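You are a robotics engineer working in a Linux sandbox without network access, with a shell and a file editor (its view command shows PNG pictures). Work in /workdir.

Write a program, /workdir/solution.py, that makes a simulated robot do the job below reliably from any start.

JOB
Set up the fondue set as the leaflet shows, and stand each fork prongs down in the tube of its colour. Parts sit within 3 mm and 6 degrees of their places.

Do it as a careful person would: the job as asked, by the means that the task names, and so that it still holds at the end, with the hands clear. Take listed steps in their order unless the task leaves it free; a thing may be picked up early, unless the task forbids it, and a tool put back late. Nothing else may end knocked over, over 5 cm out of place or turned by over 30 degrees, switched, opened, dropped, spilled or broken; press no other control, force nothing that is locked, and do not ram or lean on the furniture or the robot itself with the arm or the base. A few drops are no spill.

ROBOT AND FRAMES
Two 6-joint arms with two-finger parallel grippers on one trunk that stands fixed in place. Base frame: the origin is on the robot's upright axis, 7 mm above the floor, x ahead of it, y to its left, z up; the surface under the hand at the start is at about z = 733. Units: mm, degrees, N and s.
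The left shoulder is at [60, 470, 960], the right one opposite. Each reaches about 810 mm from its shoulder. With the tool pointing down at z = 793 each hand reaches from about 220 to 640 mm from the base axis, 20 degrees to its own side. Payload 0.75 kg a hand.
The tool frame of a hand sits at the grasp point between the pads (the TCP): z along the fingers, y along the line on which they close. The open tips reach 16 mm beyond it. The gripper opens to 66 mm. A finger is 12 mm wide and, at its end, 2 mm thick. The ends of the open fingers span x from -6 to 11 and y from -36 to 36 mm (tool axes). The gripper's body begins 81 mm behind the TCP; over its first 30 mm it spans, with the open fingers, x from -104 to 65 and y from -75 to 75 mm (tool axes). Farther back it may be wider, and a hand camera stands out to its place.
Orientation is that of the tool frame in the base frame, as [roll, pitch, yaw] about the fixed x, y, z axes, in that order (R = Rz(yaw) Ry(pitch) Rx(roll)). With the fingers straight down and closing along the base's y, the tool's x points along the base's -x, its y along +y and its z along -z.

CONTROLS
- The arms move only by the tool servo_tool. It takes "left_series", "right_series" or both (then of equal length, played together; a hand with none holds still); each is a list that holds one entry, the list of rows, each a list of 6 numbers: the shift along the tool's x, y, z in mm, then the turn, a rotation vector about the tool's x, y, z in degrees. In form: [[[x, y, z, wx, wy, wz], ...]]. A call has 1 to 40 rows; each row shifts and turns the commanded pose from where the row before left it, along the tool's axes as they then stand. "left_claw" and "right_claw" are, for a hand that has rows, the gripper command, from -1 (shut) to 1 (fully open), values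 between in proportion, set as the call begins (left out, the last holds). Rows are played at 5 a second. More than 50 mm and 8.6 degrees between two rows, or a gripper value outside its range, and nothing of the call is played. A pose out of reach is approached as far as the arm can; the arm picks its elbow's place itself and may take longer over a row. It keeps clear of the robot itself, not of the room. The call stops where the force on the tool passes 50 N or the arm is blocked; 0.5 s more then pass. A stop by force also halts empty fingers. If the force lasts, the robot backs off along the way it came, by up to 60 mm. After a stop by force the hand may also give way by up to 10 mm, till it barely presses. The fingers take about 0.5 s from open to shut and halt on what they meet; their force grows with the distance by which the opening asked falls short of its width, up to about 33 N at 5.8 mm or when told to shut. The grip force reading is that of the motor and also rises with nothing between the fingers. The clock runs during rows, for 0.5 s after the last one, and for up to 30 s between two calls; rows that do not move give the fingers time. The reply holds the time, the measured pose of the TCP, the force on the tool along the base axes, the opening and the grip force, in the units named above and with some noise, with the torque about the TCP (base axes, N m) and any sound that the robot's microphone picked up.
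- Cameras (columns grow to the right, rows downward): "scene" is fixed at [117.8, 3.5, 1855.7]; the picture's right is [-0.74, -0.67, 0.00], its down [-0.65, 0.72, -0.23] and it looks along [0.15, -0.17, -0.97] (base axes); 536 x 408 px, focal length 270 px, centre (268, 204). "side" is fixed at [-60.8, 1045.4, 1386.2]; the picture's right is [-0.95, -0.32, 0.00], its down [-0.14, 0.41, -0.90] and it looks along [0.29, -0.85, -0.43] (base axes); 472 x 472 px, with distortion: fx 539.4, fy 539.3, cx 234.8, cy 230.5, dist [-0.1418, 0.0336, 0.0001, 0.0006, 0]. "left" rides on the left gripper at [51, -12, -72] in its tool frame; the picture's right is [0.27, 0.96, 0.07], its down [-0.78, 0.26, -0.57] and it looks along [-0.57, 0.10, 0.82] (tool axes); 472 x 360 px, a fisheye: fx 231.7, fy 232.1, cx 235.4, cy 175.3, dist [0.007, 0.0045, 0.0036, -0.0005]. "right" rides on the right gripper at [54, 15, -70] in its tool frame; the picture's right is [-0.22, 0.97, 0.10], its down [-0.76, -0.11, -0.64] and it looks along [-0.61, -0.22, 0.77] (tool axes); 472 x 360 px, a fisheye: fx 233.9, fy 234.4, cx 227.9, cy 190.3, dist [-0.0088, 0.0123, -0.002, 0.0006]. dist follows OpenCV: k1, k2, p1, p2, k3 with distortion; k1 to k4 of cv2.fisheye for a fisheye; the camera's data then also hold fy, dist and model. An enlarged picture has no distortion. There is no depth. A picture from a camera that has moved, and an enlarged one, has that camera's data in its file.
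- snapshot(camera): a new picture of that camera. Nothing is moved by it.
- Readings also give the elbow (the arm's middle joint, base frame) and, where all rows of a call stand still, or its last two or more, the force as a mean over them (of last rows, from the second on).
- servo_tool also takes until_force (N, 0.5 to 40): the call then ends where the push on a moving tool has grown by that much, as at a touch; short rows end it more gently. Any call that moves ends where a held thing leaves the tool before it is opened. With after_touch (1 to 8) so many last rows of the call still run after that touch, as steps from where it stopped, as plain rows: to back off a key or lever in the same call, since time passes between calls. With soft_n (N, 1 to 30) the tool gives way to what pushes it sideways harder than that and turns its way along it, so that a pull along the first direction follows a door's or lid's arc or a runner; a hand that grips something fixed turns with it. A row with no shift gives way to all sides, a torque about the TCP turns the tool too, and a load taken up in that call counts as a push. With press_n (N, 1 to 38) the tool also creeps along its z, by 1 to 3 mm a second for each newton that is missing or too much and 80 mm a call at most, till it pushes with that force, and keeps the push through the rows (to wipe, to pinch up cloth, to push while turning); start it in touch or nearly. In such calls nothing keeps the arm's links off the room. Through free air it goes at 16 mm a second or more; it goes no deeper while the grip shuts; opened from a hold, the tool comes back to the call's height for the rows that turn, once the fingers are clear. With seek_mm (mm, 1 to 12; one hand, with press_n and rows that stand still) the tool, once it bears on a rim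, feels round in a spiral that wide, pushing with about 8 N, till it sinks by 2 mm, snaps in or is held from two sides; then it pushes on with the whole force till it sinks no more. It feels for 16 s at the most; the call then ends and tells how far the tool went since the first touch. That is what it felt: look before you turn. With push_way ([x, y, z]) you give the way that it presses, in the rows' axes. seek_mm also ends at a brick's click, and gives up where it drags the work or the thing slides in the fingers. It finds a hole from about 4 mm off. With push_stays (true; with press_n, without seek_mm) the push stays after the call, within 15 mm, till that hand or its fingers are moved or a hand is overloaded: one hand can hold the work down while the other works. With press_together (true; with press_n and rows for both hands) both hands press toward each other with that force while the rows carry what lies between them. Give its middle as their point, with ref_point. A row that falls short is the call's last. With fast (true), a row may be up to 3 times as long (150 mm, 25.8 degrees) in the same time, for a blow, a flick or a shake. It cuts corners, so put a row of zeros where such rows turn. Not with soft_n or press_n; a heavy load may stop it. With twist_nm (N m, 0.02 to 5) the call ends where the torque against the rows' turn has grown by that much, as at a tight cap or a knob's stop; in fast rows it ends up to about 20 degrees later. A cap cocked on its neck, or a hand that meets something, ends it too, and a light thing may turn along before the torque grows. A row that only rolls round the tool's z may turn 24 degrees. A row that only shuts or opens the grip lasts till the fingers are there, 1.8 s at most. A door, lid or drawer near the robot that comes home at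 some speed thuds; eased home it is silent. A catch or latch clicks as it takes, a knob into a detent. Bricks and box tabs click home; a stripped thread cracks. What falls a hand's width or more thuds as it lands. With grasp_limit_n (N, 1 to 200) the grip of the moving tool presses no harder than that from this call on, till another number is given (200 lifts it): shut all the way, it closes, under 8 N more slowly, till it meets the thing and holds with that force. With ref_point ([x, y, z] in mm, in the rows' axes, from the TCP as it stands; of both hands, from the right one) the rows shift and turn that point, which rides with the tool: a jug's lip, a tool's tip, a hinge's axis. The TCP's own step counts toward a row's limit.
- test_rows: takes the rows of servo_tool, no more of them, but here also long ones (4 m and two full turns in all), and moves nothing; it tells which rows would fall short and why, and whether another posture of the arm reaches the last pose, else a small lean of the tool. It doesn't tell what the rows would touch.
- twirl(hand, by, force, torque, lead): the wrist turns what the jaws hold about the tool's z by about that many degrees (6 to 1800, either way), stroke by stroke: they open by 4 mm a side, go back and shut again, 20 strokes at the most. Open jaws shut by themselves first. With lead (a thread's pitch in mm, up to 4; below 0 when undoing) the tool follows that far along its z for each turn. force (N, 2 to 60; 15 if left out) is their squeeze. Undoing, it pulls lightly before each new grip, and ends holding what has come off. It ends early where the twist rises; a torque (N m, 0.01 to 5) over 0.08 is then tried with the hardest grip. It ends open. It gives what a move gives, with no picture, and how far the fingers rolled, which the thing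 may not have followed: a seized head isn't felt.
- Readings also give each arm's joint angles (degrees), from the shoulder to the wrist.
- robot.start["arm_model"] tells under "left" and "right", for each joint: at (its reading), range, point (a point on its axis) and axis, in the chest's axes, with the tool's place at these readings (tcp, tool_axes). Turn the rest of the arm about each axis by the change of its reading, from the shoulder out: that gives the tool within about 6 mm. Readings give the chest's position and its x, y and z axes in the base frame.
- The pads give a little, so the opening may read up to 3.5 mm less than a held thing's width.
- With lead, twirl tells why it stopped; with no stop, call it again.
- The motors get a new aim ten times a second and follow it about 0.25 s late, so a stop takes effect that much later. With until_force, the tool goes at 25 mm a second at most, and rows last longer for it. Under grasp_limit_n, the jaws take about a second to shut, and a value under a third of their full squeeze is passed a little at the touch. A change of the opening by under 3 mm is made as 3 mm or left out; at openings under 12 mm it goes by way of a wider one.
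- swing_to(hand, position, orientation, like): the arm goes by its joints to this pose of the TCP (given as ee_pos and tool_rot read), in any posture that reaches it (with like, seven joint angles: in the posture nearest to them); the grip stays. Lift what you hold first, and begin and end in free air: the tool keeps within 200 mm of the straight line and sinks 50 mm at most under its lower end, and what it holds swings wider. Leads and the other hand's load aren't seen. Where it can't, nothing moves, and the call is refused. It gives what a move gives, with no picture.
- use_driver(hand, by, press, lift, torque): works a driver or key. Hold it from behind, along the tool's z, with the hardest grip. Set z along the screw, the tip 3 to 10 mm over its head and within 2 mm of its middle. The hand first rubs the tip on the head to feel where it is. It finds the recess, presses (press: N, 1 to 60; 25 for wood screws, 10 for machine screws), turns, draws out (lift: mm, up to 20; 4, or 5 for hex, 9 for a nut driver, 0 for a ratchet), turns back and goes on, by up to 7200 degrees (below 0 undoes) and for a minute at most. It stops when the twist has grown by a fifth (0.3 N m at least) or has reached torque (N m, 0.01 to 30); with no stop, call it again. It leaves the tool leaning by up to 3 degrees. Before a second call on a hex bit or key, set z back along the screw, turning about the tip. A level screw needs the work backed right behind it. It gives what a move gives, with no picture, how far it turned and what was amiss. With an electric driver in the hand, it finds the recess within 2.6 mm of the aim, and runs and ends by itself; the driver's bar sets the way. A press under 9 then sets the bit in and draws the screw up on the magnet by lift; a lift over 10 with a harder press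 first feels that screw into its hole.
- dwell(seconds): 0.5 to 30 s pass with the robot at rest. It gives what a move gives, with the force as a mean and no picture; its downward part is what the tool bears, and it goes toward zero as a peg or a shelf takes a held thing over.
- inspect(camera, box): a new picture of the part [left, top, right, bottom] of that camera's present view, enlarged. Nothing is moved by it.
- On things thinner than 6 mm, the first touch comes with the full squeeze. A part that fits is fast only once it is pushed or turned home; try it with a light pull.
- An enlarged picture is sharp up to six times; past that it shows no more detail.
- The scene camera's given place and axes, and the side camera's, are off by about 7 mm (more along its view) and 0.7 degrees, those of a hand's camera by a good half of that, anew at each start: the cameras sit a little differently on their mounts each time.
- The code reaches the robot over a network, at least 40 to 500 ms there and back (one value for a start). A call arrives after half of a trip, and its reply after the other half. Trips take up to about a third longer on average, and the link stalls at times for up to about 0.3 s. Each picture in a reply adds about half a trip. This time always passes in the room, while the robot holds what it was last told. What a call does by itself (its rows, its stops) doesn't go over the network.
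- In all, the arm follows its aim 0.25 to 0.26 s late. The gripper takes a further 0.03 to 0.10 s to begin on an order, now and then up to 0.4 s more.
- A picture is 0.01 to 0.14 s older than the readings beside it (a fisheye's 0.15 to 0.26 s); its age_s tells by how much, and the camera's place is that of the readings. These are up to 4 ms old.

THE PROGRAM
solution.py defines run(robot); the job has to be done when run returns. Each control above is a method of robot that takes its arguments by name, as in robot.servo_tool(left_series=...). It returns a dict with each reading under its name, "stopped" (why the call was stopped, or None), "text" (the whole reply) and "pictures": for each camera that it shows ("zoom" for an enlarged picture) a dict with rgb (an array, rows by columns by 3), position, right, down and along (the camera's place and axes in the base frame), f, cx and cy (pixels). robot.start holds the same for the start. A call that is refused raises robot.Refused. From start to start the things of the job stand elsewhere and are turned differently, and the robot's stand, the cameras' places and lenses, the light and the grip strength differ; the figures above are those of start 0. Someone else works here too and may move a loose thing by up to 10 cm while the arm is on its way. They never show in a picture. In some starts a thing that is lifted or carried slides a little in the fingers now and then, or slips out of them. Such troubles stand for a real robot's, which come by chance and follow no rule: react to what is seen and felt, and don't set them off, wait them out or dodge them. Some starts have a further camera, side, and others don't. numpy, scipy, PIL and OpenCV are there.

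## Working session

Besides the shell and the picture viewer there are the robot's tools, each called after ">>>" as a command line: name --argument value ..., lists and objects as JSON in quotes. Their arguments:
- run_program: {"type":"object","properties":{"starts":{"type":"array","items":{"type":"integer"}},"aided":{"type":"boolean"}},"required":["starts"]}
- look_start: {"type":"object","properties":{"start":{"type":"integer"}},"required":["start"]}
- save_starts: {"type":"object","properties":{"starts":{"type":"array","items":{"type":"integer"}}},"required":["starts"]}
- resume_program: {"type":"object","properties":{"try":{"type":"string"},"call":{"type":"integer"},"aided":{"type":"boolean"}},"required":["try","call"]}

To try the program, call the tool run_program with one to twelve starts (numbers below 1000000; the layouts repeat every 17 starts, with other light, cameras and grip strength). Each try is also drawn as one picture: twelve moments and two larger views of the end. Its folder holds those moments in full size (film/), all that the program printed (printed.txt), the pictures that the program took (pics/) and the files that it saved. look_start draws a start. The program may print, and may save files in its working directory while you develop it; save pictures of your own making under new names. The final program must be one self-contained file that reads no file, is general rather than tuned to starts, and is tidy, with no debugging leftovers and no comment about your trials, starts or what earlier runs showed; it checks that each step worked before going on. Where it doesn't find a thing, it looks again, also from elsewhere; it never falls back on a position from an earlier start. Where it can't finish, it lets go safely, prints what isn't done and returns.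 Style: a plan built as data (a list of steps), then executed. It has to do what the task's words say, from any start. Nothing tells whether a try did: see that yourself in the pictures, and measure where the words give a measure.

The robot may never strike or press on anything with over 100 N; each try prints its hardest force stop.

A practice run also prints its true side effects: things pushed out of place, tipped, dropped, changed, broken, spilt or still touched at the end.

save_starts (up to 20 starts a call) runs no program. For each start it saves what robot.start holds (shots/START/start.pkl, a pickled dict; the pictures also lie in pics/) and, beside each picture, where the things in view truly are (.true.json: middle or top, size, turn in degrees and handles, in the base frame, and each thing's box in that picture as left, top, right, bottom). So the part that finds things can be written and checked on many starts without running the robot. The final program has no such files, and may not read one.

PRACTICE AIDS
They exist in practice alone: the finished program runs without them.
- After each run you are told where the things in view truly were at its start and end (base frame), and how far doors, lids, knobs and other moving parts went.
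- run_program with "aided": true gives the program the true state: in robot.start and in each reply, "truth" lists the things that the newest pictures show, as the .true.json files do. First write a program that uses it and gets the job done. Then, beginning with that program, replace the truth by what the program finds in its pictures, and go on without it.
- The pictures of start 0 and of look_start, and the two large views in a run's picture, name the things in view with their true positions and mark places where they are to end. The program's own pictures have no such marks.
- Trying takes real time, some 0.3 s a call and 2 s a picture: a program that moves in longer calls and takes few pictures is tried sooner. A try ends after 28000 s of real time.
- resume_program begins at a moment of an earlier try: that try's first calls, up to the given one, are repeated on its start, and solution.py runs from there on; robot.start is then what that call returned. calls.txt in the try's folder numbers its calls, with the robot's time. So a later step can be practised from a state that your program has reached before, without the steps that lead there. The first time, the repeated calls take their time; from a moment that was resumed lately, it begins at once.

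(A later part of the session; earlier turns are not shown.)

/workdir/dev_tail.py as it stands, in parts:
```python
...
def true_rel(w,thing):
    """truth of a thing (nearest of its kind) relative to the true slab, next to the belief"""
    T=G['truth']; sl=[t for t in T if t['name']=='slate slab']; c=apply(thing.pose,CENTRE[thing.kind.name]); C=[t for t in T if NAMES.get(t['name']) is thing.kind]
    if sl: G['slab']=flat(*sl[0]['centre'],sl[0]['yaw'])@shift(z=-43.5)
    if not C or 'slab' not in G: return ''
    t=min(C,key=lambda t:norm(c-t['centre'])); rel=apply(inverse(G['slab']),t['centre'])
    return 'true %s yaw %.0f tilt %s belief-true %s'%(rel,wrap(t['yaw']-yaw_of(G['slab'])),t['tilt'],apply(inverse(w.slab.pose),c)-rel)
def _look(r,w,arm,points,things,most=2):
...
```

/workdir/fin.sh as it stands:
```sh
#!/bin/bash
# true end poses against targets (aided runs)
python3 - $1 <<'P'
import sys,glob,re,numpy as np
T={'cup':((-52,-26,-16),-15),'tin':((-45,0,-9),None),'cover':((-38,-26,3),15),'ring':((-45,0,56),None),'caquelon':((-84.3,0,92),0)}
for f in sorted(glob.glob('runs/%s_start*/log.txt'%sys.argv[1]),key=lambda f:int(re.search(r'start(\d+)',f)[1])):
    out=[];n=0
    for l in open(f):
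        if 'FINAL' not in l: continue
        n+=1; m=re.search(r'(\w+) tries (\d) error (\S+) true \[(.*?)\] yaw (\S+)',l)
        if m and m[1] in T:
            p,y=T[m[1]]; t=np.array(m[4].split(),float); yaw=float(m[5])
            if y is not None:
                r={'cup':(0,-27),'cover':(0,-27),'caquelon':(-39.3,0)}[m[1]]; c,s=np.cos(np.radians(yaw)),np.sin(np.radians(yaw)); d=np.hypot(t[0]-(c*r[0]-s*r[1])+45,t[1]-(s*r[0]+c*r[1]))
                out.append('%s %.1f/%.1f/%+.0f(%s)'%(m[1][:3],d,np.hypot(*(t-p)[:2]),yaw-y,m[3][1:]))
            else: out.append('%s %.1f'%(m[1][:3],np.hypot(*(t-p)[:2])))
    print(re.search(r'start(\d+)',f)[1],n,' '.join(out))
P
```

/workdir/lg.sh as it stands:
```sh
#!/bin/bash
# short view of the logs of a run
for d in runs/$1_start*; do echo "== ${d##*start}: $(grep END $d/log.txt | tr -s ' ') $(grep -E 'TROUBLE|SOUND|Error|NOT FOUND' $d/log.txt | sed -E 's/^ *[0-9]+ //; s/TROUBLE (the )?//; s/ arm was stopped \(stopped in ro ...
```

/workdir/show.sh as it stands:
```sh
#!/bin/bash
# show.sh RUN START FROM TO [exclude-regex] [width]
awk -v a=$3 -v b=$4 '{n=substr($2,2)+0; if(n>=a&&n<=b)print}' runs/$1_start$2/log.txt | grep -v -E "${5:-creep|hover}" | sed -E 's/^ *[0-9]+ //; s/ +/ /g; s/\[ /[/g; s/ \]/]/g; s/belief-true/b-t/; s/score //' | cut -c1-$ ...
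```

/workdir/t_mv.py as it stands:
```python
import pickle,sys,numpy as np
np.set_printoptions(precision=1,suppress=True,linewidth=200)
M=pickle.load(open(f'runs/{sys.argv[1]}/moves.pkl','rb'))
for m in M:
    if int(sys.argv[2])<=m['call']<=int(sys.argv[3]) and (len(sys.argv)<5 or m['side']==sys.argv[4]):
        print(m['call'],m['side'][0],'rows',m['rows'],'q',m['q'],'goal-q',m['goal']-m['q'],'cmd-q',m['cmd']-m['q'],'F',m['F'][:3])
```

>>> run_program --starts '[25,27,28,19,22,23,24,26,35,36]' --aided true

```text
start 25: the program ran to its end; ended at 1454 s after 1072 calls; force stops 0; side effects: none; picture: runs/034_start25/film.png
truly, at the start (base frame, mm): slate slab middle [553.0, -72.0, 778.0], turned -84.0 degrees; burner cup middle [324.0, -60.0, 746.0], turned -71.0 degrees; fuel paste tin middle [343.0, -275.0, 749.0], turned 35.0 degrees; burner cover middle [381.0, 43.0, 742.0], turned 24.0 degrees; stove leg middle [350.0, -390.0, 784.0], turned -95.0 degrees; stove leg middle [340.0, -431.0, 784.0], turned 130.0 degrees; stove leg middle [329.0, -471.0, 784.0], turned -102.0 degrees; iron ring middle [564.0, 224.0, 749.0], turned 83.0 degrees; small caquelon middle [600.0, -397.0, 768.0], turned -7.0 degrees; long fork middle [276.0, 312.0, 741.0], turned 97.0 degrees; long fork middle [322.0, 255.0, 741.0], turned 93.0 degrees; long fork middle [380.0, 244.0, 741.0], turned 86.0 degrees; long fork middle [433.0, 269.0, 741.0], turned 76.0 degrees; wooden rest middle [566.0, 219.0, 741.0], turned -112.0 degrees; leg block middle [340.0, -431.0, 747.0], turned -105.0 degrees
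truly, at the end (base frame, mm): slate slab middle [530.0, -153.0, 778.0], turned -83.0 degrees; burner cup middle [499.0, -103.0, 763.0], turned -99.0 degrees; fuel paste tin middle [524.0, -108.0, 770.0], turned 101.0 degrees; burner cover middle [499.0, -118.0, 781.0], turned -69.0 degrees; stove leg middle [499.0, -169.0, 796.0], turned 12.0 degrees; stove leg middle [485.0, -56.0, 796.0], turned 78.0 degrees; stove leg middle [590.0, -101.0, 796.0], turned 111.0 degrees; iron ring middle [525.0, -108.0, 834.0], turned -83.0 degrees; small caquelon middle [520.0, -70.0, 870.0], turned -84.0 degrees; long fork middle [613.0, -257.0, 854.0], turned -95.0 degrees; long fork middle [476.0, -272.0, 855.0], turned -98.0 degrees; long fork middle [566.0, -262.0, 854.0], turned -83.0 degrees; long fork middle [523.0, -273.0, 854.0], turned -86.0 degrees; leg block middle [339.0, -431.0, 747.0], turned -105.0 degrees
The fondue set is set up.

start 27: the program ran to its end; ended at 1897 s after 1088 calls; force stops 0; side effects: none; picture: runs/034_start27/film.png
truly, at the start (base frame, mm): slate slab middle [589.0, -117.0, 780.0], turned -91.0 degrees; burner cup middle [346.0, -156.0, 747.0], turned 173.0 degrees; fuel paste tin middle [451.0, -310.0, 750.0], turned -51.0 degrees; burner cover middle [358.0, -29.0, 744.0], turned 57.0 degrees; stove leg middle [467.0, -402.0, 786.0], turned -102.0 degrees; stove leg middle [468.0, -444.0, 786.0], turned 35.0 degrees; stove leg middle [469.0, -486.0, 786.0], turned 162.0 degrees; iron ring middle [623.0, 125.0, 751.0], turned 100.0 degrees; small caquelon middle [716.0, -427.0, 770.0], turned 2.0 degrees; long fork middle [424.0, 169.0, 742.0], turned -101.0 degrees; long fork middle [396.0,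 185.0, 742.0], turned -95.0 degrees; long fork middle [282.0, 171.0, 742.0], turned -87.0 degrees; long fork middle [333.0, 225.0, 742.0], turned -73.0 degrees; leg block middle [468.0, -444.0, 749.0], turned -89.0 degrees; wooden rest middle [625.0, 130.0, 742.0], turned -104.0 degrees
truly, at the end (base frame, mm): slate slab middle [589.0, -117.0, 780.0], turned -91.0 degrees; burner cup middle [565.0, -61.0, 764.0], turned -112.0 degrees; fuel paste tin middle [591.0, -71.0, 771.0], turned 23.0 degrees; burner cover middle [564.0, -78.0, 783.0], turned -76.0 degrees; stove leg middle [656.0, -73.0, 798.0], turned -13.0 degrees; stove leg middle [558.0, -14.0, 798.0], turned 151.0 degrees; stove leg middle [556.0, -128.0, 798.0], turned 109.0 degrees; iron ring middle [591.0, -72.0, 836.0], turned 149.0 degrees; small caquelon middle [592.0, -33.0, 872.0], turned -91.0 degrees; long fork middle [652.0, -235.0, 856.0], turned 164.0 degrees; long fork middle [524.0, -224.0, 856.0], turned 134.0 degrees; long fork middle [607.0, -233.0, 856.0], turned 152.0 degrees; long fork middle [560.0, -228.0, 856.0], turned 138.0 degrees
The fondue set is set up.

start 28: the program ran to its end; ended at 1573 s after 1101 calls; force stops 0; side effects: none; picture: runs/034_start28/film.png
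truly, at the start (base frame, mm): slate slab middle [603.0, -80.0, 782.0], turned -89.0 degrees; burner cup middle [427.0, -173.0, 749.0], turned 102.0 degrees; fuel paste tin middle [283.0, -184.0, 752.0], turned -94.0 degrees; burner cover middle [373.0, -43.0, 746.0], turned -12.0 degrees; stove leg middle [371.0, -355.0, 788.0], turned -54.0 degrees; stove leg middle [389.0, -393.0, 788.0], turned 44.0 degrees; stove leg middle [408.0, -430.0, 788.0], turned 103.0 degrees; iron ring middle [548.0, 250.0, 753.0], turned -65.0 degrees; small caquelon middle [583.0, -382.0, 772.0], turned 50.0 degrees; long fork middle [366.0, 249.0, 744.0], turned -98.0 degrees; long fork middle [268.0, 284.0, 744.0], turned 96.0 degrees; long fork middle [309.0, 263.0, 744.0], turned -81.0 degrees; long fork middle [422.0, 274.0, 744.0], turned 93.0 degrees; leg block middle [389.0, -393.0, 751.0], turned -64.0 degrees; wooden rest middle [551.0, 252.0, 744.0], turned -85.0 degrees
truly, at the end (base frame, mm): slate slab middle [603.0, -80.0, 782.0], turned -89.0 degrees; burner cup middle [577.0, -28.0, 766.0], turned -105.0 degrees; fuel paste tin middle [603.0, -36.0, 773.0], turned 131.0 degrees; burner cover middle [578.0, -43.0, 785.0], turned -73.0 degrees; stove leg middle [668.0, -35.0, 800.0], turned 59.0 degrees; stove leg middle [569.0, 21.0, 800.0], turned -13.0 degrees; stove leg middle [570.0, -93.0, 800.0], turned -161.0 degrees; iron ring middle [603.0, -35.0, 838.0], turned 151.0 degrees; small caquelon middle [604.0, 4.0, 874.0], turned -90.0 degrees; long fork middle [670.0, -192.0, 858.0], turned 166.0 degrees; long fork middle [534.0, -197.0, 857.0], turned 137.0 degrees; long fork middle [625.0, -197.0, 858.0], turned -103.0 degrees; long fork middle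 [580.0, -197.0, 857.0], turned 153.0 degrees
The fondue set is set up.

start 19: the program ran to its end; ended at 1743 s after 991 calls; force stops 0; side effects: none; picture: runs/034_start19/film.png
truly, at the start (base frame, mm): slate slab middle [560.0, -86.0, 777.0], turned -77.0 degrees; burner cup middle [345.0, -143.0, 744.0], turned -177.0 degrees; fuel paste tin middle [405.0, -233.0, 747.0], turned -73.0 degrees; burner cover middle [353.0, 48.0, 741.0], turned -29.0 degrees; stove leg middle [435.0, -406.0, 783.0], turned -150.0 degrees; stove leg middle [425.0, -447.0, 783.0], turned -45.0 degrees; stove leg middle [415.0, -487.0, 783.0], turned 27.0 degrees; iron ring middle [544.0, 169.0, 748.0], turned -54.0 degrees; small caquelon middle [642.0, -370.0, 767.0], turned -102.0 degrees; long fork middle [326.0, 221.0, 739.0], turned 84.0 degrees; long fork middle [281.0, 134.0, 739.0], turned 90.0 degrees; long fork middle [374.0, 223.0, 739.0], turned 96.0 degrees; long fork middle [441.0, 231.0, 739.0], turned 79.0 degrees; wooden rest middle [541.0, 173.0, 739.0], turned -89.0 degrees; leg block middle [425.0, -447.0, 746.0], turned -104.0 degrees
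truly, at the end (base frame, mm): slate slab middle [563.0, -83.0, 777.0], turned -77.0 degrees; burner cup middle [527.0, -38.0, 761.0], turned -91.0 degrees; fuel paste tin middle [553.0, -38.0, 768.0], turned 2.0 degrees; burner cover middle [529.0, -52.0, 780.0], turned -63.0 degrees; stove leg middle [533.0, -103.0, 795.0], turned 178.0 degrees; stove leg middle [508.0, 9.0, 795.0], turned -63.0 degrees; stove leg middle [617.0, -25.0, 795.0], turned -40.0 degrees; iron ring middle [554.0, -40.0, 833.0], turned 163.0 degrees; small caquelon middle [545.0, -1.0, 869.0], turned -77.0 degrees; long fork middle [656.0, -180.0, 853.0], turned -106.0 degrees; long fork middle [524.0, -202.0, 853.0], turned -94.0 degrees; long fork middle [607.0, -188.0, 853.0], turned -89.0 degrees; long fork middle [567.0, -203.0, 853.0], turned -90.0 degrees; leg block middle [424.0, -447.0, 746.0], turned -103.0 degrees
The fondue set is set up.

start 22: the program ran to its end; ended at 1735 s after 1059 calls; force stops 1, the hardest at 50 N; side effects: none; picture: runs/034_start22/film.png
truly, at the start (base frame, mm): slate slab middle [527.0, -100.0, 776.0], turned -85.0 degrees; burner cup middle [293.0, -116.0, 744.0], turned 173.0 degrees; fuel paste tin middle [357.0, -267.0, 747.0], turned -21.0 degrees; burner cover middle [324.0, 44.0, 740.0], turned 166.0 degrees; stove leg middle [356.0, -345.0, 782.0], turned -82.0 degrees; stove leg middle [327.0, -375.0, 782.0], turned -135.0 degrees; stove leg middle [298.0, -406.0, 782.0], turned -68.0 degrees; iron ring middle [562.0, 226.0, 747.0], turned -21.0 degrees; small caquelon middle [534.0, -416.0, 766.0], turned 102.0 degrees; long fork middle [428.0, 275.0, 739.0], turned -84.0 degrees; long fork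 middle [323.0, 244.0, 739.0], turned -100.0 degrees; long fork middle [369.0, 289.0, 739.0], turned -96.0 degrees; long fork middle [263.0, 251.0, 739.0], turned -107.0 degrees; wooden rest middle [559.0, 224.0, 739.0], turned -62.0 degrees; leg block middle [327.0, -375.0, 745.0], turned -133.0 degrees; leaflet middle [774.0, -24.0, 865.0], turned -93.0 degrees
truly, at the end (base frame, mm): slate slab middle [527.0, -100.0, 776.0], turned -85.0 degrees; burner cup middle [497.0, -49.0, 761.0], turned -101.0 degrees; fuel paste tin middle [523.0, -55.0, 768.0], turned 28.0 degrees; burner cover middle [497.0, -65.0, 779.0], turned -71.0 degrees; stove leg middle [495.0, -115.0, 794.0], turned 23.0 degrees; stove leg middle [485.0, -1.0, 794.0], turned -176.0 degrees; stove leg middle [588.0, -50.0, 794.0], turned -171.0 degrees; iron ring middle [523.0, -55.0, 832.0], turned 154.0 degrees; small caquelon middle [520.0, -16.0, 868.0], turned -85.0 degrees; long fork middle [606.0, -207.0, 852.0], turned -98.0 degrees; long fork middle [467.0, -221.0, 852.0], turned 141.0 degrees; long fork middle [559.0, -216.0, 852.0], turned -79.0 degrees; long fork middle [512.0, -219.0, 852.0], turned -85.0 degrees
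The fondue set is set up.

start 23: the program ran to its end; ended at 2024 s after 1158 calls; force stops 0; side effects: none; picture: runs/034_start23/film.png
truly, at the start (base frame, mm): slate slab middle [547.0, -30.0, 781.0], turned -83.0 degrees; burner cup middle [344.0, -82.0, 749.0], turned 34.0 degrees; fuel paste tin middle [441.0, -241.0, 752.0], turned -77.0 degrees; burner cover middle [313.0, 98.0, 745.0], turned 12.0 degrees; stove leg middle [455.0, -372.0, 787.0], turned -111.0 degrees; stove leg middle [464.0, -413.0, 787.0], turned 32.0 degrees; stove leg middle [473.0, -454.0, 787.0], turned -16.0 degrees; iron ring middle [604.0, 241.0, 752.0], turned 108.0 degrees; small caquelon middle [628.0, -323.0, 771.0], turned -5.0 degrees; long fork middle [381.0, 231.0, 744.0], turned -90.0 degrees; long fork middle [337.0, 303.0, 744.0], turned 94.0 degrees; long fork middle [305.0, 323.0, 744.0], turned 93.0 degrees; long fork middle [438.0, 260.0, 744.0], turned -90.0 degrees; wooden rest middle [602.0, 245.0, 744.0], turned -94.0 degrees
truly, at the end (base frame, mm): slate slab middle [622.0, 9.0, 781.0], turned -85.0 degrees; burner cup middle [592.0, 59.0, 766.0], turned -101.0 degrees; fuel paste tin middle [618.0, 54.0, 773.0], turned 2.0 degrees; burner cover middle [593.0, 45.0, 784.0], turned -70.0 degrees; stove leg middle [684.0, 59.0, 799.0], turned -28.0 degrees; stove leg middle [580.0, 108.0, 799.0], turned 146.0 degrees; stove leg middle [590.0, -6.0, 799.0], turned -67.0 degrees; iron ring middle [618.0, 53.0, 837.0], turned 35.0 degrees; small caquelon middle [614.0, 92.0, 873.0], turned -85.0 degrees; long fork middle [692.0, -97.0, 857.0], turned -129.0 degrees; long fork middle [568.0, -105.0, 857.0], turned 156.0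 degrees; long fork middle [659.0, -102.0, 857.0], turned -175.0 degrees; long fork middle [610.0, -101.0, 857.0], turned 170.0 degrees
The fondue set is set up.

start 24: the program ran to its end; ended at 2244 s after 1201 calls; force stops 0; side effects: none; picture: runs/034_start24/film.png
truly, at the start (base frame, mm): slate slab middle [634.0, -161.0, 782.0], turned -107.0 degrees; burner cup middle [452.0, -151.0, 750.0], turned -100.0 degrees; fuel paste tin middle [441.0, -282.0, 753.0], turned -127.0 degrees; burner cover middle [443.0, -8.0, 746.0], turned 160.0 degrees; stove leg middle [404.0, -379.0, 788.0], turned -172.0 degrees; stove leg middle [421.0, -418.0, 788.0], turned -131.0 degrees; stove leg middle [438.0, -456.0, 788.0], turned -89.0 degrees; iron ring middle [656.0, 147.0, 753.0], turned 92.0 degrees; small caquelon middle [594.0, -505.0, 772.0], turned 93.0 degrees; long fork middle [456.0, 189.0, 745.0], turned -103.0 degrees; long fork middle [500.0, 160.0, 745.0], turned -94.0 degrees; long fork middle [534.0, 99.0, 745.0], turned -92.0 degrees; long fork middle [412.0, 184.0, 745.0], turned -91.0 degrees; leg block middle [421.0, -418.0, 751.0], turned -67.0 degrees
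truly, at the end (base frame, mm): slate slab middle [634.0, -161.0, 782.0], turned -107.0 degrees; burner cup middle [624.0, -104.0, 767.0], turned -122.0 degrees; fuel paste tin middle [647.0, -118.0, 774.0], turned -55.0 degrees; burner cover middle [620.0, -117.0, 785.0], turned -92.0 degrees; stove leg middle [710.0, -137.0, 800.0], turned -92.0 degrees; stove leg middle [632.0, -53.0, 800.0], turned -54.0 degrees; stove leg middle [599.0, -162.0, 800.0], turned 11.0 degrees; iron ring middle [648.0, -118.0, 838.0], turned 133.0 degrees; small caquelon middle [659.0, -81.0, 874.0], turned -107.0 degrees; long fork middle [667.0, -289.0, 858.0], turned -122.0 degrees; long fork middle [541.0, -253.0, 858.0], turned 130.0 degrees; long fork middle [616.0, -272.0, 858.0], turned -104.0 degrees; long fork middle [581.0, -262.0, 858.0], turned 134.0 degrees
The fondue set is set up.

start 26: the program ran to its end; ended at 1498 s after 983 calls; force stops 0; side effects: none; picture: runs/034_start26/film.png
truly, at the start (base frame, mm): slate slab middle [534.0, -162.0, 774.0], turned -38.0 degrees; burner cup middle [326.0, -186.0, 742.0], turned 163.0 degrees; fuel paste tin middle [277.0, -350.0, 745.0], turned -77.0 degrees; burner cover middle [322.0, -28.0, 738.0], turned -7.0 degrees; stove leg middle [299.0, -434.0, 780.0], turned 160.0 degrees; stove leg middle [289.0, -475.0, 780.0], turned -79.0 degrees; stove leg middle [280.0, -516.0, 780.0], turned 171.0 degrees; iron ring middle [575.0, 72.0, 745.0], turned 78.0 degrees; small caquelon middle [549.0, -533.0, 764.0], turned 73.0 degrees; long fork middle [338.0, 198.0, 737.0], turned -82.0 degrees; long fork middle [424.0, 104.0, 737.0], turned 88.0 degrees; long fork middle [376.0,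 202.0, 737.0], turned 100.0 degrees; long fork middle [273.0, 189.0, 737.0], turned -90.0 degrees; wooden rest middle [572.0, 72.0, 737.0], turned -95.0 degrees; leg block middle [289.0, -475.0, 743.0], turned -103.0 degrees
truly, at the end (base frame, mm): slate slab middle [533.0, -162.0, 774.0], turned -38.0 degrees; burner cup middle [475.0, -151.0, 759.0], turned -54.0 degrees; fuel paste tin middle [497.0, -135.0, 766.0], turned 168.0 degrees; burner cover middle [487.0, -159.0, 777.0], turned -22.0 degrees; stove leg middle [432.0, -126.0, 792.0], turned 77.0 degrees; stove leg middle [523.0, -196.0, 792.0], turned 90.0 degrees; stove leg middle [538.0, -83.0, 792.0], turned 116.0 degrees; iron ring middle [498.0, -135.0, 830.0], turned -158.0 degrees; small caquelon middle [468.0, -110.0, 866.0], turned -39.0 degrees; long fork middle [663.0, -176.0, 850.0], turned -128.0 degrees; long fork middle [586.0, -283.0, 850.0], turned -98.0 degrees; long fork middle [639.0, -209.0, 850.0], turned -111.0 degrees; long fork middle [612.0, -249.0, 850.0], turned -98.0 degrees; leg block middle [291.0, -475.0, 743.0], turned -103.0 degrees
The fondue set is set up.

start 35: the program ran to its end; ended at 1586 s after 1178 calls; force stops 0; side effects: none; picture: runs/034_start35/film.png
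truly, at the start (base frame, mm): slate slab middle [549.0, -80.0, 782.0], turned -78.0 degrees; burner cup middle [376.0, -150.0, 749.0], turned 120.0 degrees; fuel paste tin middle [356.0, -282.0, 752.0], turned 31.0 degrees; burner cover middle [338.0, -12.0, 746.0], turned -145.0 degrees; stove leg middle [388.0, -404.0, 788.0], turned 178.0 degrees; stove leg middle [376.0, -445.0, 788.0], turned -36.0 degrees; stove leg middle [364.0, -485.0, 788.0], turned 86.0 degrees; iron ring middle [573.0, 199.0, 753.0], turned 104.0 degrees; small caquelon middle [590.0, -385.0, 772.0], turned -138.0 degrees; long fork middle [286.0, 196.0, 744.0], turned 98.0 degrees; long fork middle [441.0, 258.0, 744.0], turned -76.0 degrees; long fork middle [324.0, 271.0, 744.0], turned -81.0 degrees; long fork middle [373.0, 223.0, 744.0], turned 89.0 degrees; leg block middle [376.0, -445.0, 751.0], turned -106.0 degrees; wooden rest middle [576.0, 196.0, 744.0], turned -86.0 degrees
truly, at the end (base frame, mm): slate slab middle [550.0, -79.0, 782.0], turned -78.0 degrees; burner cup middle [514.0, -34.0, 766.0], turned -93.0 degrees; fuel paste tin middle [542.0, -35.0, 773.0], turned 103.0 degrees; burner cover middle [518.0, -48.0, 785.0], turned -63.0 degrees; stove leg middle [520.0, -98.0, 800.0], turned 149.0 degrees; stove leg middle [496.0, 14.0, 800.0], turned -68.0 degrees; stove leg middle [605.0, -21.0, 800.0], turned 9.0 degrees; iron ring middle [541.0, -36.0, 838.0], turned 42.0 degrees; small caquelon middle [532.0, 3.0, 874.0], turned -78.0 degrees; long fork middle [639.0, -170.0, 858.0], turned 179.0 degrees; long fork middle [507.0, -203.0, 858.0], turned -75.0 degrees; long fork middle [593.0, -179.0, 858.0], turned -91.0 degrees; long fork middle [557.0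, -193.0, 858.0], turned -80.0 degrees; leg block middle [374.0, -445.0, 751.0], turned -107.0 degrees
The fondue set is set up.

start 36: the program ran to its end; ended at 1866 s after 1047 calls; force stops 0; side effects: none; picture: runs/034_start36/film.png
truly, at the start (base frame, mm): slate slab middle [560.0, -86.0, 777.0], turned -77.0 degrees; burner cup middle [345.0, -143.0, 744.0], turned -177.0 degrees; fuel paste tin middle [405.0, -233.0, 747.0], turned -73.0 degrees; burner cover middle [353.0, 48.0, 741.0], turned -29.0 degrees; stove leg middle [435.0, -406.0, 783.0], turned -150.0 degrees; stove leg middle [425.0, -447.0, 783.0], turned -45.0 degrees; stove leg middle [415.0, -487.0, 783.0], turned 27.0 degrees; iron ring middle [544.0, 169.0, 748.0], turned -54.0 degrees; small caquelon middle [642.0, -370.0, 767.0], turned -102.0 degrees; long fork middle [326.0, 221.0, 739.0], turned 84.0 degrees; long fork middle [281.0, 134.0, 739.0], turned 90.0 degrees; long fork middle [374.0, 223.0, 739.0], turned 96.0 degrees; long fork middle [441.0, 231.0, 739.0], turned 79.0 degrees; wooden rest middle [541.0, 173.0, 739.0], turned -89.0 degrees; leg block middle [425.0, -447.0, 746.0], turned -104.0 degrees
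truly, at the end (base frame, mm): slate slab middle [561.0, -86.0, 777.0], turned -76.0 degrees; burner cup middle [523.0, -41.0, 761.0], turned -93.0 degrees; fuel paste tin middle [550.0, -42.0, 768.0], turned -29.0 degrees; burner cover middle [527.0, -54.0, 780.0], turned -62.0 degrees; stove leg middle [531.0, -105.0, 795.0], turned -47.0 degrees; stove leg middle [504.0, 6.0, 795.0], turned -64.0 degrees; stove leg middle [614.0, -26.0, 795.0], turned -37.0 degrees; iron ring middle [551.0, -42.0, 833.0], turned -76.0 degrees; small caquelon middle [540.0, -3.0, 869.0], turned -76.0 degrees; long fork middle [650.0, -178.0, 853.0], turned -105.0 degrees; long fork middle [528.0, -213.0, 853.0], turned -74.0 degrees; long fork middle [613.0, -189.0, 853.0], turned -88.0 degrees; long fork middle [564.0, -200.0, 853.0], turned -89.0 degrees; leg block middle [423.0, -446.0, 746.0], turned -105.0 degrees
The fondue set is set up.
```

```bash
cd /workdir; ./lg.sh 034; ./fin.sh 034; grep -c REGAIN runs/034*/log.txt | tr '\n' ' '
```

```text
== 19:  1738 #991 END real 1506 
   cup* 0.1/1.0;   offers+1
== 22:  1732 #1059 END real 1554 #486 right stop 1 force;#489 right stop 6 slip;
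     offers+1
== 23:  2021 #1158 END real 1666 #32 slab isn't where it was;
   cup* 0.0/0.6; cup* 0.0/0.8; rest 3.9/1.6;   offers+6
== 24:  2235 #1201 END real 1779 #159 fuel tin isn't where it was;
    leg 1.02  offers+4
== 25:  1453 #1072 END real 1368 #38 slab isn't where it was;
   cup* 0.0/0.9;   offers+2
== 26:  1496 #983 END real 1404 
     offers+0
== 27:  1892 #1088 END real 1634 #522 iron ring isn't where it was;
     offers+3
== 28:  1572 #1101 END real 1420 
   cove* 1.7/0.9;  caq 0.53  offers+0
== 35:  1584 #1178 END real 1490 #210 burner cover isn't where it was;#995 SOUND heard: thud;
   cup* 0.1/0.7;  cov 0.51 caq 0.71  offers+3
== 36:  1860 #1047 END real 1626 
     offers+7
19 12 cup 1.3/1.0/+1(.27) tin 1.2 cov 0.6/0.2/-1(.14) rin 1.4 caq 1.0/1.0/+0(.27)
22 12 cup 1.1/1.5/-1(.27) tin 0.2 cov 1.1/0.9/-1(.10) rin 0.2 caq 0.3/0.3/+0(.28)
23 12 cup 0.5/0.6/-1(.27) tin 0.2 cov 0.5/0.4/+0(.12) rin 0.8 caq 1.1/1.1/+0(.26)
24 12 cup 0.4/0.4/+0(.28) tin 0.1 cov 0.2/0.3/+0(.24) rin 0.8 caq 0.7/0.7/+0(.25)
25 12 cup 1.6/1.9/-1(.27) tin 0.6 cov 0.3/0.7/-1(.35) rin 0.6 caq 0.8/0.7/-1(.06)
26 12 cup 1.0/1.1/-1(.29) tin 0.9 cov 0.5/0.1/+1(.21) rin 0.9 caq 1.1/1.5/-1(.30)
27 12 cup 0.9/3.7/-6(.90) tin 1.6 cov 0.7/0.7/+0(.24) rin 1.2 caq 1.5/1.5/+0(.23)
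28 12 cup 0.9/1.0/-1(.17) tin 1.3 cov 1.6/1.7/+1(.48) rin 0.8 caq 1.8/2.5/-1(.54)
35 12 cup 0.5/0.5/+0(.34) tin 1.3 cov 1.6/1.5/+0(.51) rin 1.1 caq 0.7/0.7/+0(.26)
36 12 cup 0.2/0.9/-2(.19) tin 0.4 cov 1.3/1.5/-1(.18) rin 0.9 caq 1.3/1.3/+0(.24)
runs/034_start19/log.txt:0 runs/034_start22/log.txt:2 runs/034_start23/log.txt:1 runs/034_start24/log.txt:1 runs/034_start25/log.txt:0 runs/034_start26/log.txt:0 runs/034_start27/log.txt:0 runs/034_start28/log.txt:0 runs/034_start35/log.txt:0 runs/034_start36/log.txt:0 
```

```bash
cd /workdir && grep -n "cup" runs/034_start27/log.txt | grep -v survey | sed -E 's/^[0-9]+: *[0-9]+ //; s/ +/ /g; s/belief-true/b-t/' | cut -c1-140 | tail -42; grep -o -E "#[0-9]+ survey|cup\* [^,]*" runs/034_start27/log.txt | tr '\n' ' '
```

```text
#109 pic 23 burner cup score 0.76 len 40 d [-0. 0. -0. 0. -0. 0.] 
#109 burner cup tilt 0.2 true [-52.6 -24.9 30.5] yaw -15 tilt 0 b-t [ 0.3 -0.5 -1. ]
#113 pic 24 burner cup score 0.69 len 460 d [ 0. 0.1 -1.1 -0. -0. -0. ] 
#113 burner cup tilt 0.1 true [-52.6 -24.9 27.5] yaw -15 tilt 0 b-t [ 0.3 -0.5 -0.6]
#114 pic 25 burner cup score 0.79 len 288 d [-0.1 -0.4 0.1 -0.1 -0. -0.1] 
#114 burner cup tilt 0.2 true [-52.6 -24.9 27.5] yaw -15 tilt 0 b-t [ 0. -0.7 -0.4]
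#114 DONE burner cup error 0.25 [-0.6 0.3 -0.9 -0.1 -0. -0.1] true [-52.6 -24.9 27.5] yaw -15 tilt 0 b-t [-0. -0.7 -0.4]
#144 pic 31 burner cup score 0.59 len 397 d [-0.1 -0. 0. 0. 0. 0.1] 
#145 pic 32 burner cup score 0.65 len 73 d [-0.1 -0. 0. -0.1 -0. -0.2] 
#150 pic 33 burner cup score 0.57 len 286 d [-0.1 -0. -0. 0. 0. 0.1] 
#152 pic 34 burner cup score 0.63 len 108 d [-0.1 0. 0. -0. -0. -0.1] 
#152 pic 35 burner cup score 0.63 len 74 d [-0. 0. -0. -0. 0. -0.] 
#162 pic 36 burner cup score 0.56 len 286 d [-0.6 -0.3 0. 0. 0. -1.4] 
#164 pic 37 burner cup score 0.67 len 98 d [ 0.2 0.1 -0. -0. -0. -0.2] 
#164 pic 38 burner cup score 0.72 len 71 d [ 0.1 0. -0. 0. -0. -0.1] 
#175 pic 39 burner cup score 0.54 len 282 d [-0.4 0.1 0. 0. -0. -0.7] 
#177 pic 40 burner cup score 0.63 len 153 d [ 0.1 0. -0. 0. 0. -0.1] 
#177 pic 41 burner cup score 0.52 len 120 d [ 0.1 0.1 -0. 0. -0. -0.1] 
#186 pic 42 burner cup score 0.57 len 278 d [-0.8 -0.4 0. 0. 0. -1.7] 
#188 pic 43 burner cup score 0.57 len 164 d [ 0.1 0.1 -0. 0. 0. -0.1] 
#188 pic 44 burner cup score 0.54 len 141 d [ 0.1 0.1 -0. 0. -0. -0. ] 
#225 pic 52 burner cup score 0.64 len 336 d [ 0.1 0.1 -0. -0. -0. 0. ] 
#226 pic 53 burner cup score 0.69 len 188 d [-0.1 -0. 0. 0. 0. -0. ] 
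#232 pic 54 burner cup score 0.64 len 340 d [ 0. 0. -0. 0. 0. 0.] 
#234 pic 55 burner cup score 0.61 len 13 d [-0. -0. 0. -0. -0. -0.] 
#234 pic 56 burner cup score 0.70 len 71 d [-0. -0.1 -0. 0. 0. 0. ] 
#245 pic 57 burner cup score 0.62 len 319 d [ 0. 0. -0. 0. -0. -0.] 
#247 pic 58 burner cup score 0.00 len 0 d [ 0. -0. 0. 0. 0. 0.] MISS
#247 pic 59 burner cup score 0.73 len 60 d [-0. -0.1 0. 0. -0. -0. ] 
#250 pic 60 burner cup score 0.62 len 338 d [ 0. 0. -0. -0. -0. 0.] 
#252 pic 61 burner cup score 0.60 len 13 d [-0. -0. 0. 0. -0. -0.] 
#252 pic 62 burner cup score 0.70 len 69 d [-0. -0. 0. 0. 0. 0.] 
#259 pic 63 burner cup score 0.66 len 151 d [ 0. 0. -0. -0. 0. -0.] 
#261 pic 64 burner cup score 0.00 len 0 d [-0. 0. 0. 0. 0. 0.] MISS
#261 pic 65 burner cup score 0.83 len 34 d [-0. -0. 0. -0. -0. -0.] 
#269 pic 66 burner cup score 0.68 len 209 d [ 0. 0. 0. -0. 0. -0.] 
#271 pic 67 burner cup score 0.00 len 0 d [-0. -0. 0. 0. 0. 0.] MISS
#271 pic 68 burner cup score 0.83 len 33 d [-0. -0. 0. -0. -0. -0.] 
#277 pic 69 burner cup score 0.74 len 212 d [-0.1 -0.2 -0. -0. 0. -0.8] 
#279 pic 70 burner cup score 0.00 len 0 d [ 0. -0. 0. 0. 0. 0.] MISS
#279 pic 71 burner cup score 0.79 len 34 d [-0.1 -0. 0. -0. -0. -0.1] 
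#1088 FINAL burner cup tries 1 error 0.90 true [-55.6 -25. 27.5] yaw -21 tilt 0 b-t [ 0. -0.1 -0.5]
#12 survey #62 survey #126 survey cup* 0.77/566 #205 survey cup* 0.79/449 #296 survey cup* 0.69/148 #367 survey cup* 0.70/148 #425 survey cup* 0.71/148 #481 survey cup* 0.69/152 #533 survey cup* 0.69/148 #599 survey cup* 0.73/65 #703 survey cup* 0.67/69 #797 survey cup* 0.69/69 #896 survey cup* 0.67/69 #990 survey cup* 0.68/69 #1088 survey cup* 0.66/69 
```

```bash
cd /workdir && ./show.sh 034 22 465 505 'survey' 140
```

```text
#465 creep err [-0.2 -0.7 5.5] 0.4 sl 0+0+-0 open 25.9
#465 sink [-0.2 -0.7 2.]
#466 grip 37.9 -> 35.1 0.0
#467 straight err [-0.7 -0.6 0.1] 0.5 open 37.8
#470 pic 114 iron ring 0.88 len 822 d [0.4 -0.2 -0. -0. -0.1 -0.] 
#470 pic 115 iron ring 0.81 len 387 d [0.1 -0. 0.1 -0. -0. 0.] 
#470 iron ring tilt 0.1 true [-117. -212.6 2.5] yaw -35 tilt 0 b-t [0.7 0.2 -0.8]
#471 MOVE iron ring right cost 3.4 grasp 69 final real 703
#472 travel right err [-1. 0.3 2.] q [49 41 84 31 69 -127] open 43.6
#474 pic 116 iron ring 0.87 len 787 d [-0.2 0.2 0.4 0.1 0. 0.] 
#474 iron ring tilt 0.1 true [-117. -212.6 2.5] yaw -35 tilt 0 b-t [0.9 0.2 -0.7]
#475 creep err [-1.1 -0.4 -0.4] 0.7 sl 0+00-- open 43.6
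#476 creep err [-1.7 -2.1 -0.2] 0.3 sl 0+--++ open 43.6
#477 creep err [-0.6 0.7 0.1] 0.5 sl 000+-- open 43.6
#477 hover 13 [-0.6 0.7 12.9]
#480 pic 117 iron ring 0.88 len 184 d [-0.2 0. -0. -0. -0. -0.] 
#480 pic 118 iron ring 0.86 len 595 d [-0. -0. 0. 0. 0. 0.] 
#480 iron ring tilt 0.1 true [-117. -212.6 2.5] yaw -35 tilt 0 b-t [0.9 0.2 -0.7]
#481 creep err [-0.7 -0.5 0.4] 0.7 sl 0+00-- open 43.6
#481 hover 4 [-0.7 -0.5 4.4]
#482 creep err [-0.9 -0.7 1.6] 0.6 sl 0+0+-- open 44.2
#483 creep err [-0.8 -0.6 1.6] 0.6 sl 0+0+-- open 44.2
#484 creep err [-0.7 -0.5 4.1] 0.8 sl 0+0+-- open 44.5
#484 sink [-0.7 -0.5 1.6]
#485 STOPPED [-0.2, 0.5, 1.9] [48.6, 46.1, 0.0, 84.2, 32.3, 63.8, -129.5] 25.9
#485 REGAIN right [0.2 0.4 -0.4 -0.2 0.3 0.4 0.1 0.1 0.2 0.1 0.2 0.]
#486 TROUBLE the right arm was stopped (stopped in row 1 (right hand): the force on the tool passed its limit at 50 N (the readings are from
#487 straight err [-1.3 -2.1 -5.6] 0.7 open 25.9
#488 STOPPED [-2.1, -0.3, -2.5] [-51.4, -19.3, 0.0, 105.8, -4.2, 91.2, -7.3] 37.8 [-6.4, -6.0, -1.6] [40.0, 36.2, 0.0, 85.9, 28.7, 70.7, -11
#488 REGAIN right [0. -0.3 0. 0.1 0.1 -0. 0. 0.1 0. -0. 0. -0.]
#489 TROUBLE the right arm was stopped (stopped in row 6 (right hand): the held thing left the tool; the commanded pose is now the measured 
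#501 find iron ring (array([323.8, -37.2, 734.3]), 0, 'true [-81.3 -194.7 2.5] yaw -43 tilt 0 b-t [0.4 -0.4 -0.7]')
#501 MOVE iron ring right cost 3.9 grasp 25 final real 734
#503 travel right err [-0.6 -1.7 -0.1] q [49 30 105 43 44 -104] open 44.0
#505 pic 120 iron ring 0.88 len 777 d [-0.4 -0.3 0.2 0.1 0. -0.1] 
#505 iron ring tilt 0.0 true [-81.3 -194.7 2.5] yaw -43 tilt 0 b-t [0.4 -0.3 -0.6]
```

```bash
cd /workdir && ./show.sh 034 27 146 196 'survey|slab|burner cup' 120; python3 t_mv.py 034_start22 481 487 right | sed 's/goal-q.*cmd/cmd/'
```

```text
#146 creep err [0.7 1.3 1.6] 0.3 sl 0+0+-- open 57.0
#147 creep err [-0.7 -0.9 -3.] 0.8 sl 0+0-++ open 57.0
#148 creep err [0.1 -0.7 -0.4] 0.7 sl 0-0--- open 57.0
#148 hover 25 [0.1 -0.7 24.6]
#150 pic 33 fuel tin 0.56 len 189 d [-0.3 -0. 0.4 -0.5 -0.6 0.2] 
#150 fuel tin tilt 1.3 true [-45. 1.2 59.5] yaw 114 tilt 0 b-t [0.1 -0.5 0.5]
#152 pic 34 fuel tin 0.85 len 243 d [0.1 -0. -0. -0. 0. 0.1] 
#152 pic 35 fuel tin 0.83 len 310 d [0. 0. -0.1 0. 0. -0.] 
#152 fuel tin tilt 1.1 true [-45. 1.2 59.5] yaw 114 tilt 0 b-t [-0.2 -0.3 0.1]
#153 creep err [0.7 0.2 1.2] 0.3 sl ++0-++ open 57.0
#154 creep err [0.4 -0.3 0.3] 0.4 sl 000++- open 57.0
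#154 hover 20.5 [0.4 -0.3 20.8]
#155 creep err [0.9 0.5 0.7] 0.5 sl 0+0--+ open 57.0
#156 creep err [1.6 1.2 4.5] 0.2 sl 0+0--0 open 57.0
#157 creep err [3. 2.2 8.7] 0.9 sl 0+0--+ open 57.0
#157 sink [3. 2.2 15.7]
#158 creep err [1.3 2.2 4.] 0.4 sl 0-0++- open 57.0
#159 creep err [-1.4 0.5 -2.4] 0.8 sl 0+0++- open 57.0
#160 creep err [-0.6 0.1 -0.9] 0.7 sl 0-0-++ open 57.0
#160 hover 25 [-0.6 0.1 24.1]
#162 pic 36 fuel tin 0.54 len 187 d [-0.1 0. 0.8 -0.1 0.1 0.] 
#162 fuel tin tilt 0.5 true [-46. 0.2 60.5] yaw 114 tilt 1 b-t [0.6 -0.3 -0.2]
#164 pic 37 fuel tin 0.88 len 231 d [0.4 -0.1 -0.1 0.2 0.8 0.] 
#164 pic 38 fuel tin 0.86 len 310 d [-0. 0. -0. 0.1 0.1 -0.1] 
#164 fuel tin tilt 0.7 true [-46. 0.2 60.5] yaw 114 tilt 1 b-t [0.2 -0.5 -0.3]
#165 creep err [1. 1. 2.4] 1.2 sl 0+0--+ open 57.0
#166 creep err [1. -1.9 -0.7] 0.5 sl -00+-- open 57.0
#167 creep err [-0.8 -0.4 -0.8] 1.0 sl 000+-- open 57.0
#168 creep err [-0.7 -0.5 -1.3] 0.9 sl 000--- open 57.0
#169 creep err [-0.1 -0.1 -0.7] 0.8 sl 000--- open 57.0
#169 hover 20.5 [-0.1 -0.1 19.8]
#170 creep err [-0.2 -0.9 -0.6] 0.7 sl 0+0--+ open 57.0
#171 creep err [1.1 0.4 0.] 0.8 sl 0+0--+ open 57.0
#172 creep err [1. 0.6 1.7] 0.8 sl 0+00-+ open 57.0
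#173 creep err [0.8 0.5 0.5] 0.7 sl 0+0+++ open 57.0
#173 sink [0.8 0.5 3.2]
#175 pic 39 fuel tin 0.47 len 100 d [-0.1 -0.1 -0.2 -0.9 -0.3 0.3] 
#175 fuel tin tilt 1.2 true [-45. 0.2 36.5] yaw 114 tilt 1 b-t [-0.2 -0.3 -0.]
#177 pic 40 fuel tin 0.86 len 329 d [0. 0. -0. 0. 0. -0.] 
#177 pic 41 fuel tin 0.84 len 329 d [-0. 0. -0. 0. -0. -0.] 
#177 fuel tin tilt 1.4 true [-45. 0.2 36.5] yaw 114 tilt 1 b-t [-0.3 -0.3 -0.5]
#177 entered True 1.5 0.4
#178 creep err [-0.1 1.6 1.1] 0.6 sl ++--++ open 57.0
#179 creep err [0.7 1.1 -0.1] 0.8 sl 000-++ open 57.0
#180 creep err [0.7 1. -0.] 0.7 sl 000+++ open 57.0
#181 creep err [0.7 1. 0.] 0.7 sl 000++- open 57.0
#182 creep err [0.7 1. 0.] 0.7 sl 000++- open 57.0
#182 hover 2 [0.7 1. 2.]
#183 creep err [0.6 0.3 0.9] 0.8 sl 0+0++- open 57.0
#184 creep err [0.1 -0.3 -0.8] 0.7 sl 0+0++- open 57.0
#184 sink [0.1 -0.3 -0.4]
#186 pic 42 fuel tin 0.45 len 98 d [-0.1 -0.1 0.1 0. -0.1 -0.] 
#186 fuel tin tilt 0.4 true [-45. 1.2 35.5] yaw 113 tilt 1 b-t [-0.2 -0.9 -0.8]
#188 pic 43 fuel tin 0.85 len 329 d [0. 0. -0. 0. 0. -0.] 
#188 pic 44 fuel tin 0.84 len 330 d [-0. 0. -0. 0. 0. -0.] 
#188 fuel tin tilt 0.7 true [-45. 1.2 35.5] yaw 113 tilt 1 b-t [-0.5 -1. -1.]
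#189 grip 66.0 -> 66.0 0.1
#190 straight err [0.3 -0.1 0.6] 0.3 open 66.0
#192 pic 45 fuel tin 0.52 len 268 d [0.7 -1.6 -0.2 -0.4 0. 0.] 
#192 fuel tin tilt 0.5 true [-46. 0.2 34.5] yaw 113 tilt 0 b-t [-1. -0.8 0.3]
#193 pic 46 fuel tin 0.82 len 218 d [-0.1 1.6 -0.9 0.1 -0. 0.] 
#193 fuel tin tilt 0.4 true [-46. 0.2 34.5] yaw 113 tilt 0 b-t [0.5 -0.3 -0.2]
#193 DONE fuel tin error 0.15 [-0.4 -0.4 -0.7 -0.2 0.2 -75.4] true [-46. 0.2 34.5] yaw 113 tilt 0 b-t [0.5 -0.3 -0.2]
481 r rows 5 q [  48.7   45.8   83.9   31.9   63.9 -129.5] cmd-q [ 0.1  0.3 -0.8 -0.   0.   0.3] F [1.2 1.9 3.7]
482 r rows 2 q [  48.7   46.2   83.9   32.1   63.7 -129.5] cmd-q [ 0.2  0.4 -0.6  0.2 -0.4  0.2] F [4.2 0.7 8.3]
483 r rows 1 q [  48.6   46.2   83.9   32.1   63.7 -129.5] cmd-q [ 0.2  0.4 -0.7  0.2 -0.3  0.1] F [3.8 2.  7.7]
484 r rows 2 q [  48.6   46.2   84.    32.4   63.5 -129.5] cmd-q [ 0.3  0.7 -0.8  0.1 -0.5 -0. ] F [ 4.9  2.1 14.6]
487 r rows 7 q [  48.5   41.4   84.8   31.2   68.  -126.9] cmd-q [-0.  -3.3 -0.8  0.2  0.4  0.1] F [  0.4   1.6 -12.5]
```

```bash
cd /workdir && ./show.sh 034 35 975 1000 'survey|creep' 140; n=$(grep "DONE stove leg error 1.02" runs/034_start24/log.txt | awk '{print substr($2,2)}'); ./show.sh 034 24 $((n-14)) $((n+22)) 'survey|creep|slab' 140
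```

```text
#975 hover 13 [-0.9 0.4 11.7]
#977 pic 252 yellow fork 0.61 len 156 d [0. -0.2 0.1 0. -0. 0.] 
#977 yellow fork tilt 90.0 true [-332.2 -110.3 5.5] yaw 167 tilt 90 b-t [-0.4 1.9 -0.2]
#979 hover 4 [-0.1 0.9 4.8]
#981 sink [-0.9 0.1 -0.4]
#982 grip 0 -> 11.2 32.7
#983 straight err [0.3 -1. 1.] 0.3 open 11.2
#986 pic 253 yellow fork 0.63 len 17 d [-0. 0.1 0.1 -0.1 0.1 0.1] 
#986 pic 254 yellow fork 0.52 len 86 d [-12.8 -2.4 -0.1 -1.9 9. -3.4] 
#986 yellow fork tilt 81.0 true [-331.4 -111.5 51.5] yaw -155 tilt 90 b-t [0.6 3.9 -11.9] inhand [158.5 5.5 39.4] sd [3.8 0.9 0.3]
#987 travel left err [-1. 0.8 2.5] q [-61 51 60 4 77 17] open 11.2
#990 pic 255 yellow fork 0.60 len 16 d [-0. 0. 0. 0. 0.3 0.2] 
#990 pic 256 yellow fork 0.64 len 95 d [-5.7 -1.9 0.8 -1.8 5.4 -3.7] 
#990 yellow fork tilt 84.1 true [-198.7 -199. 55.5] yaw -19 tilt 99 b-t [-0.5 4.7 -17.5] inhand [154.2 9.1 54.8] sd [4.4 1.5 0.3]
#992 hover 8 [0.1 -1.5 8.4]
#994 sink [0.4 -2.3 7.6]
#995 SOUND heard: thud
#995 grip 23.2 -> 23.2 0.0
#996 straight err [-1.8 0.1 1.6] 0.1 open 23.2
#998 pic 257 yellow fork 0.56 len 199 d [-0.3 5.6 -2.5 5.5 -0. 0.] 
#998 yellow fork tilt 90.0 true [-198.2 -201.2 5.5] yaw -177 tilt 90 b-t [-1.4 0.9 -0.2]
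#999 MOVE yellow fork right cost 0.2 grasp 3 final real 1279
#1000 travel right err [-2.3 1.2 -1.9] q [58 44 74 15 51 -52] open 23.2
#378 sink [0.5 -0.6 3.]
#380 pic 93 stove leg 0.73 len 103 d [-0.2 0. 0.7 -0. 0.2 -0.] 
#380 stove leg tilt 1.3 true [-44.4 65.5 66.5] yaw 15 tilt 1 b-t [0.2 0.5 -1.4]
#381 pic 94 stove leg 0.53 len 74 d [0. -0. -0. -0. 0. -0.] 
#381 stove leg tilt 1.4 true [-44.4 65.5 66.5] yaw 15 tilt 1 b-t [0.2 0.4 -1.3]
#381 entered True 3.8 0.6
#383 hover 2 [-0.3 -0.2 2.7]
#386 sink [0.2 -0.8 -1.1]
#387 grip 22.8 -> 22.6 0.0
#388 straight err [-1.2 0.1 -1.8] 0.1 open 22.6
#390 pic 95 stove leg 0.82 len 147 d [-3. 5. -4.6 -5.3 -2.9 -0.] 
#390 stove leg tilt 6.2 true [-44.7 66.4 61.5] yaw 15 tilt 0 b-t [3.3 5.1 -4.9]
#391 pic 96 stove leg 0.08 len 81 d [-1. 1.9 -0.3 1.6 0.9 -0.] MISS
#391 stove leg tilt 6.2 true [-44.7 66.4 61.5] yaw 15 tilt 0 b-t [3.3 5.1 -4.9]
#391 DONE stove leg error 1.02 [-0.1 -7.1 -0.3 -4.9 0.2 -60.4] true [-44.7 66.4 61.5] yaw 15 tilt 0 b-t [-2. -3.5 -0.2]
#406 travel right err [1. 1.6 2.3] q [26 44 67 16 31 51] open 22.6
#408 pic 98 stove leg 0.90 len 83 d [-5. 3.8 -0.1 3.9 -1.1 0.] 
#408 stove leg tilt 3.4 true [-44.7 66.4 61.5] yaw 15 tilt 0 b-t [-1.4 2.7 -0.5]
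#408 DONE stove leg error 0.28 [-0.4 0.7 0. -2. -2.9 -60.3] true [-44.7 66.4 61.5] yaw 15 tilt 0 b-t [-1.4 2.7 -0.1]
```

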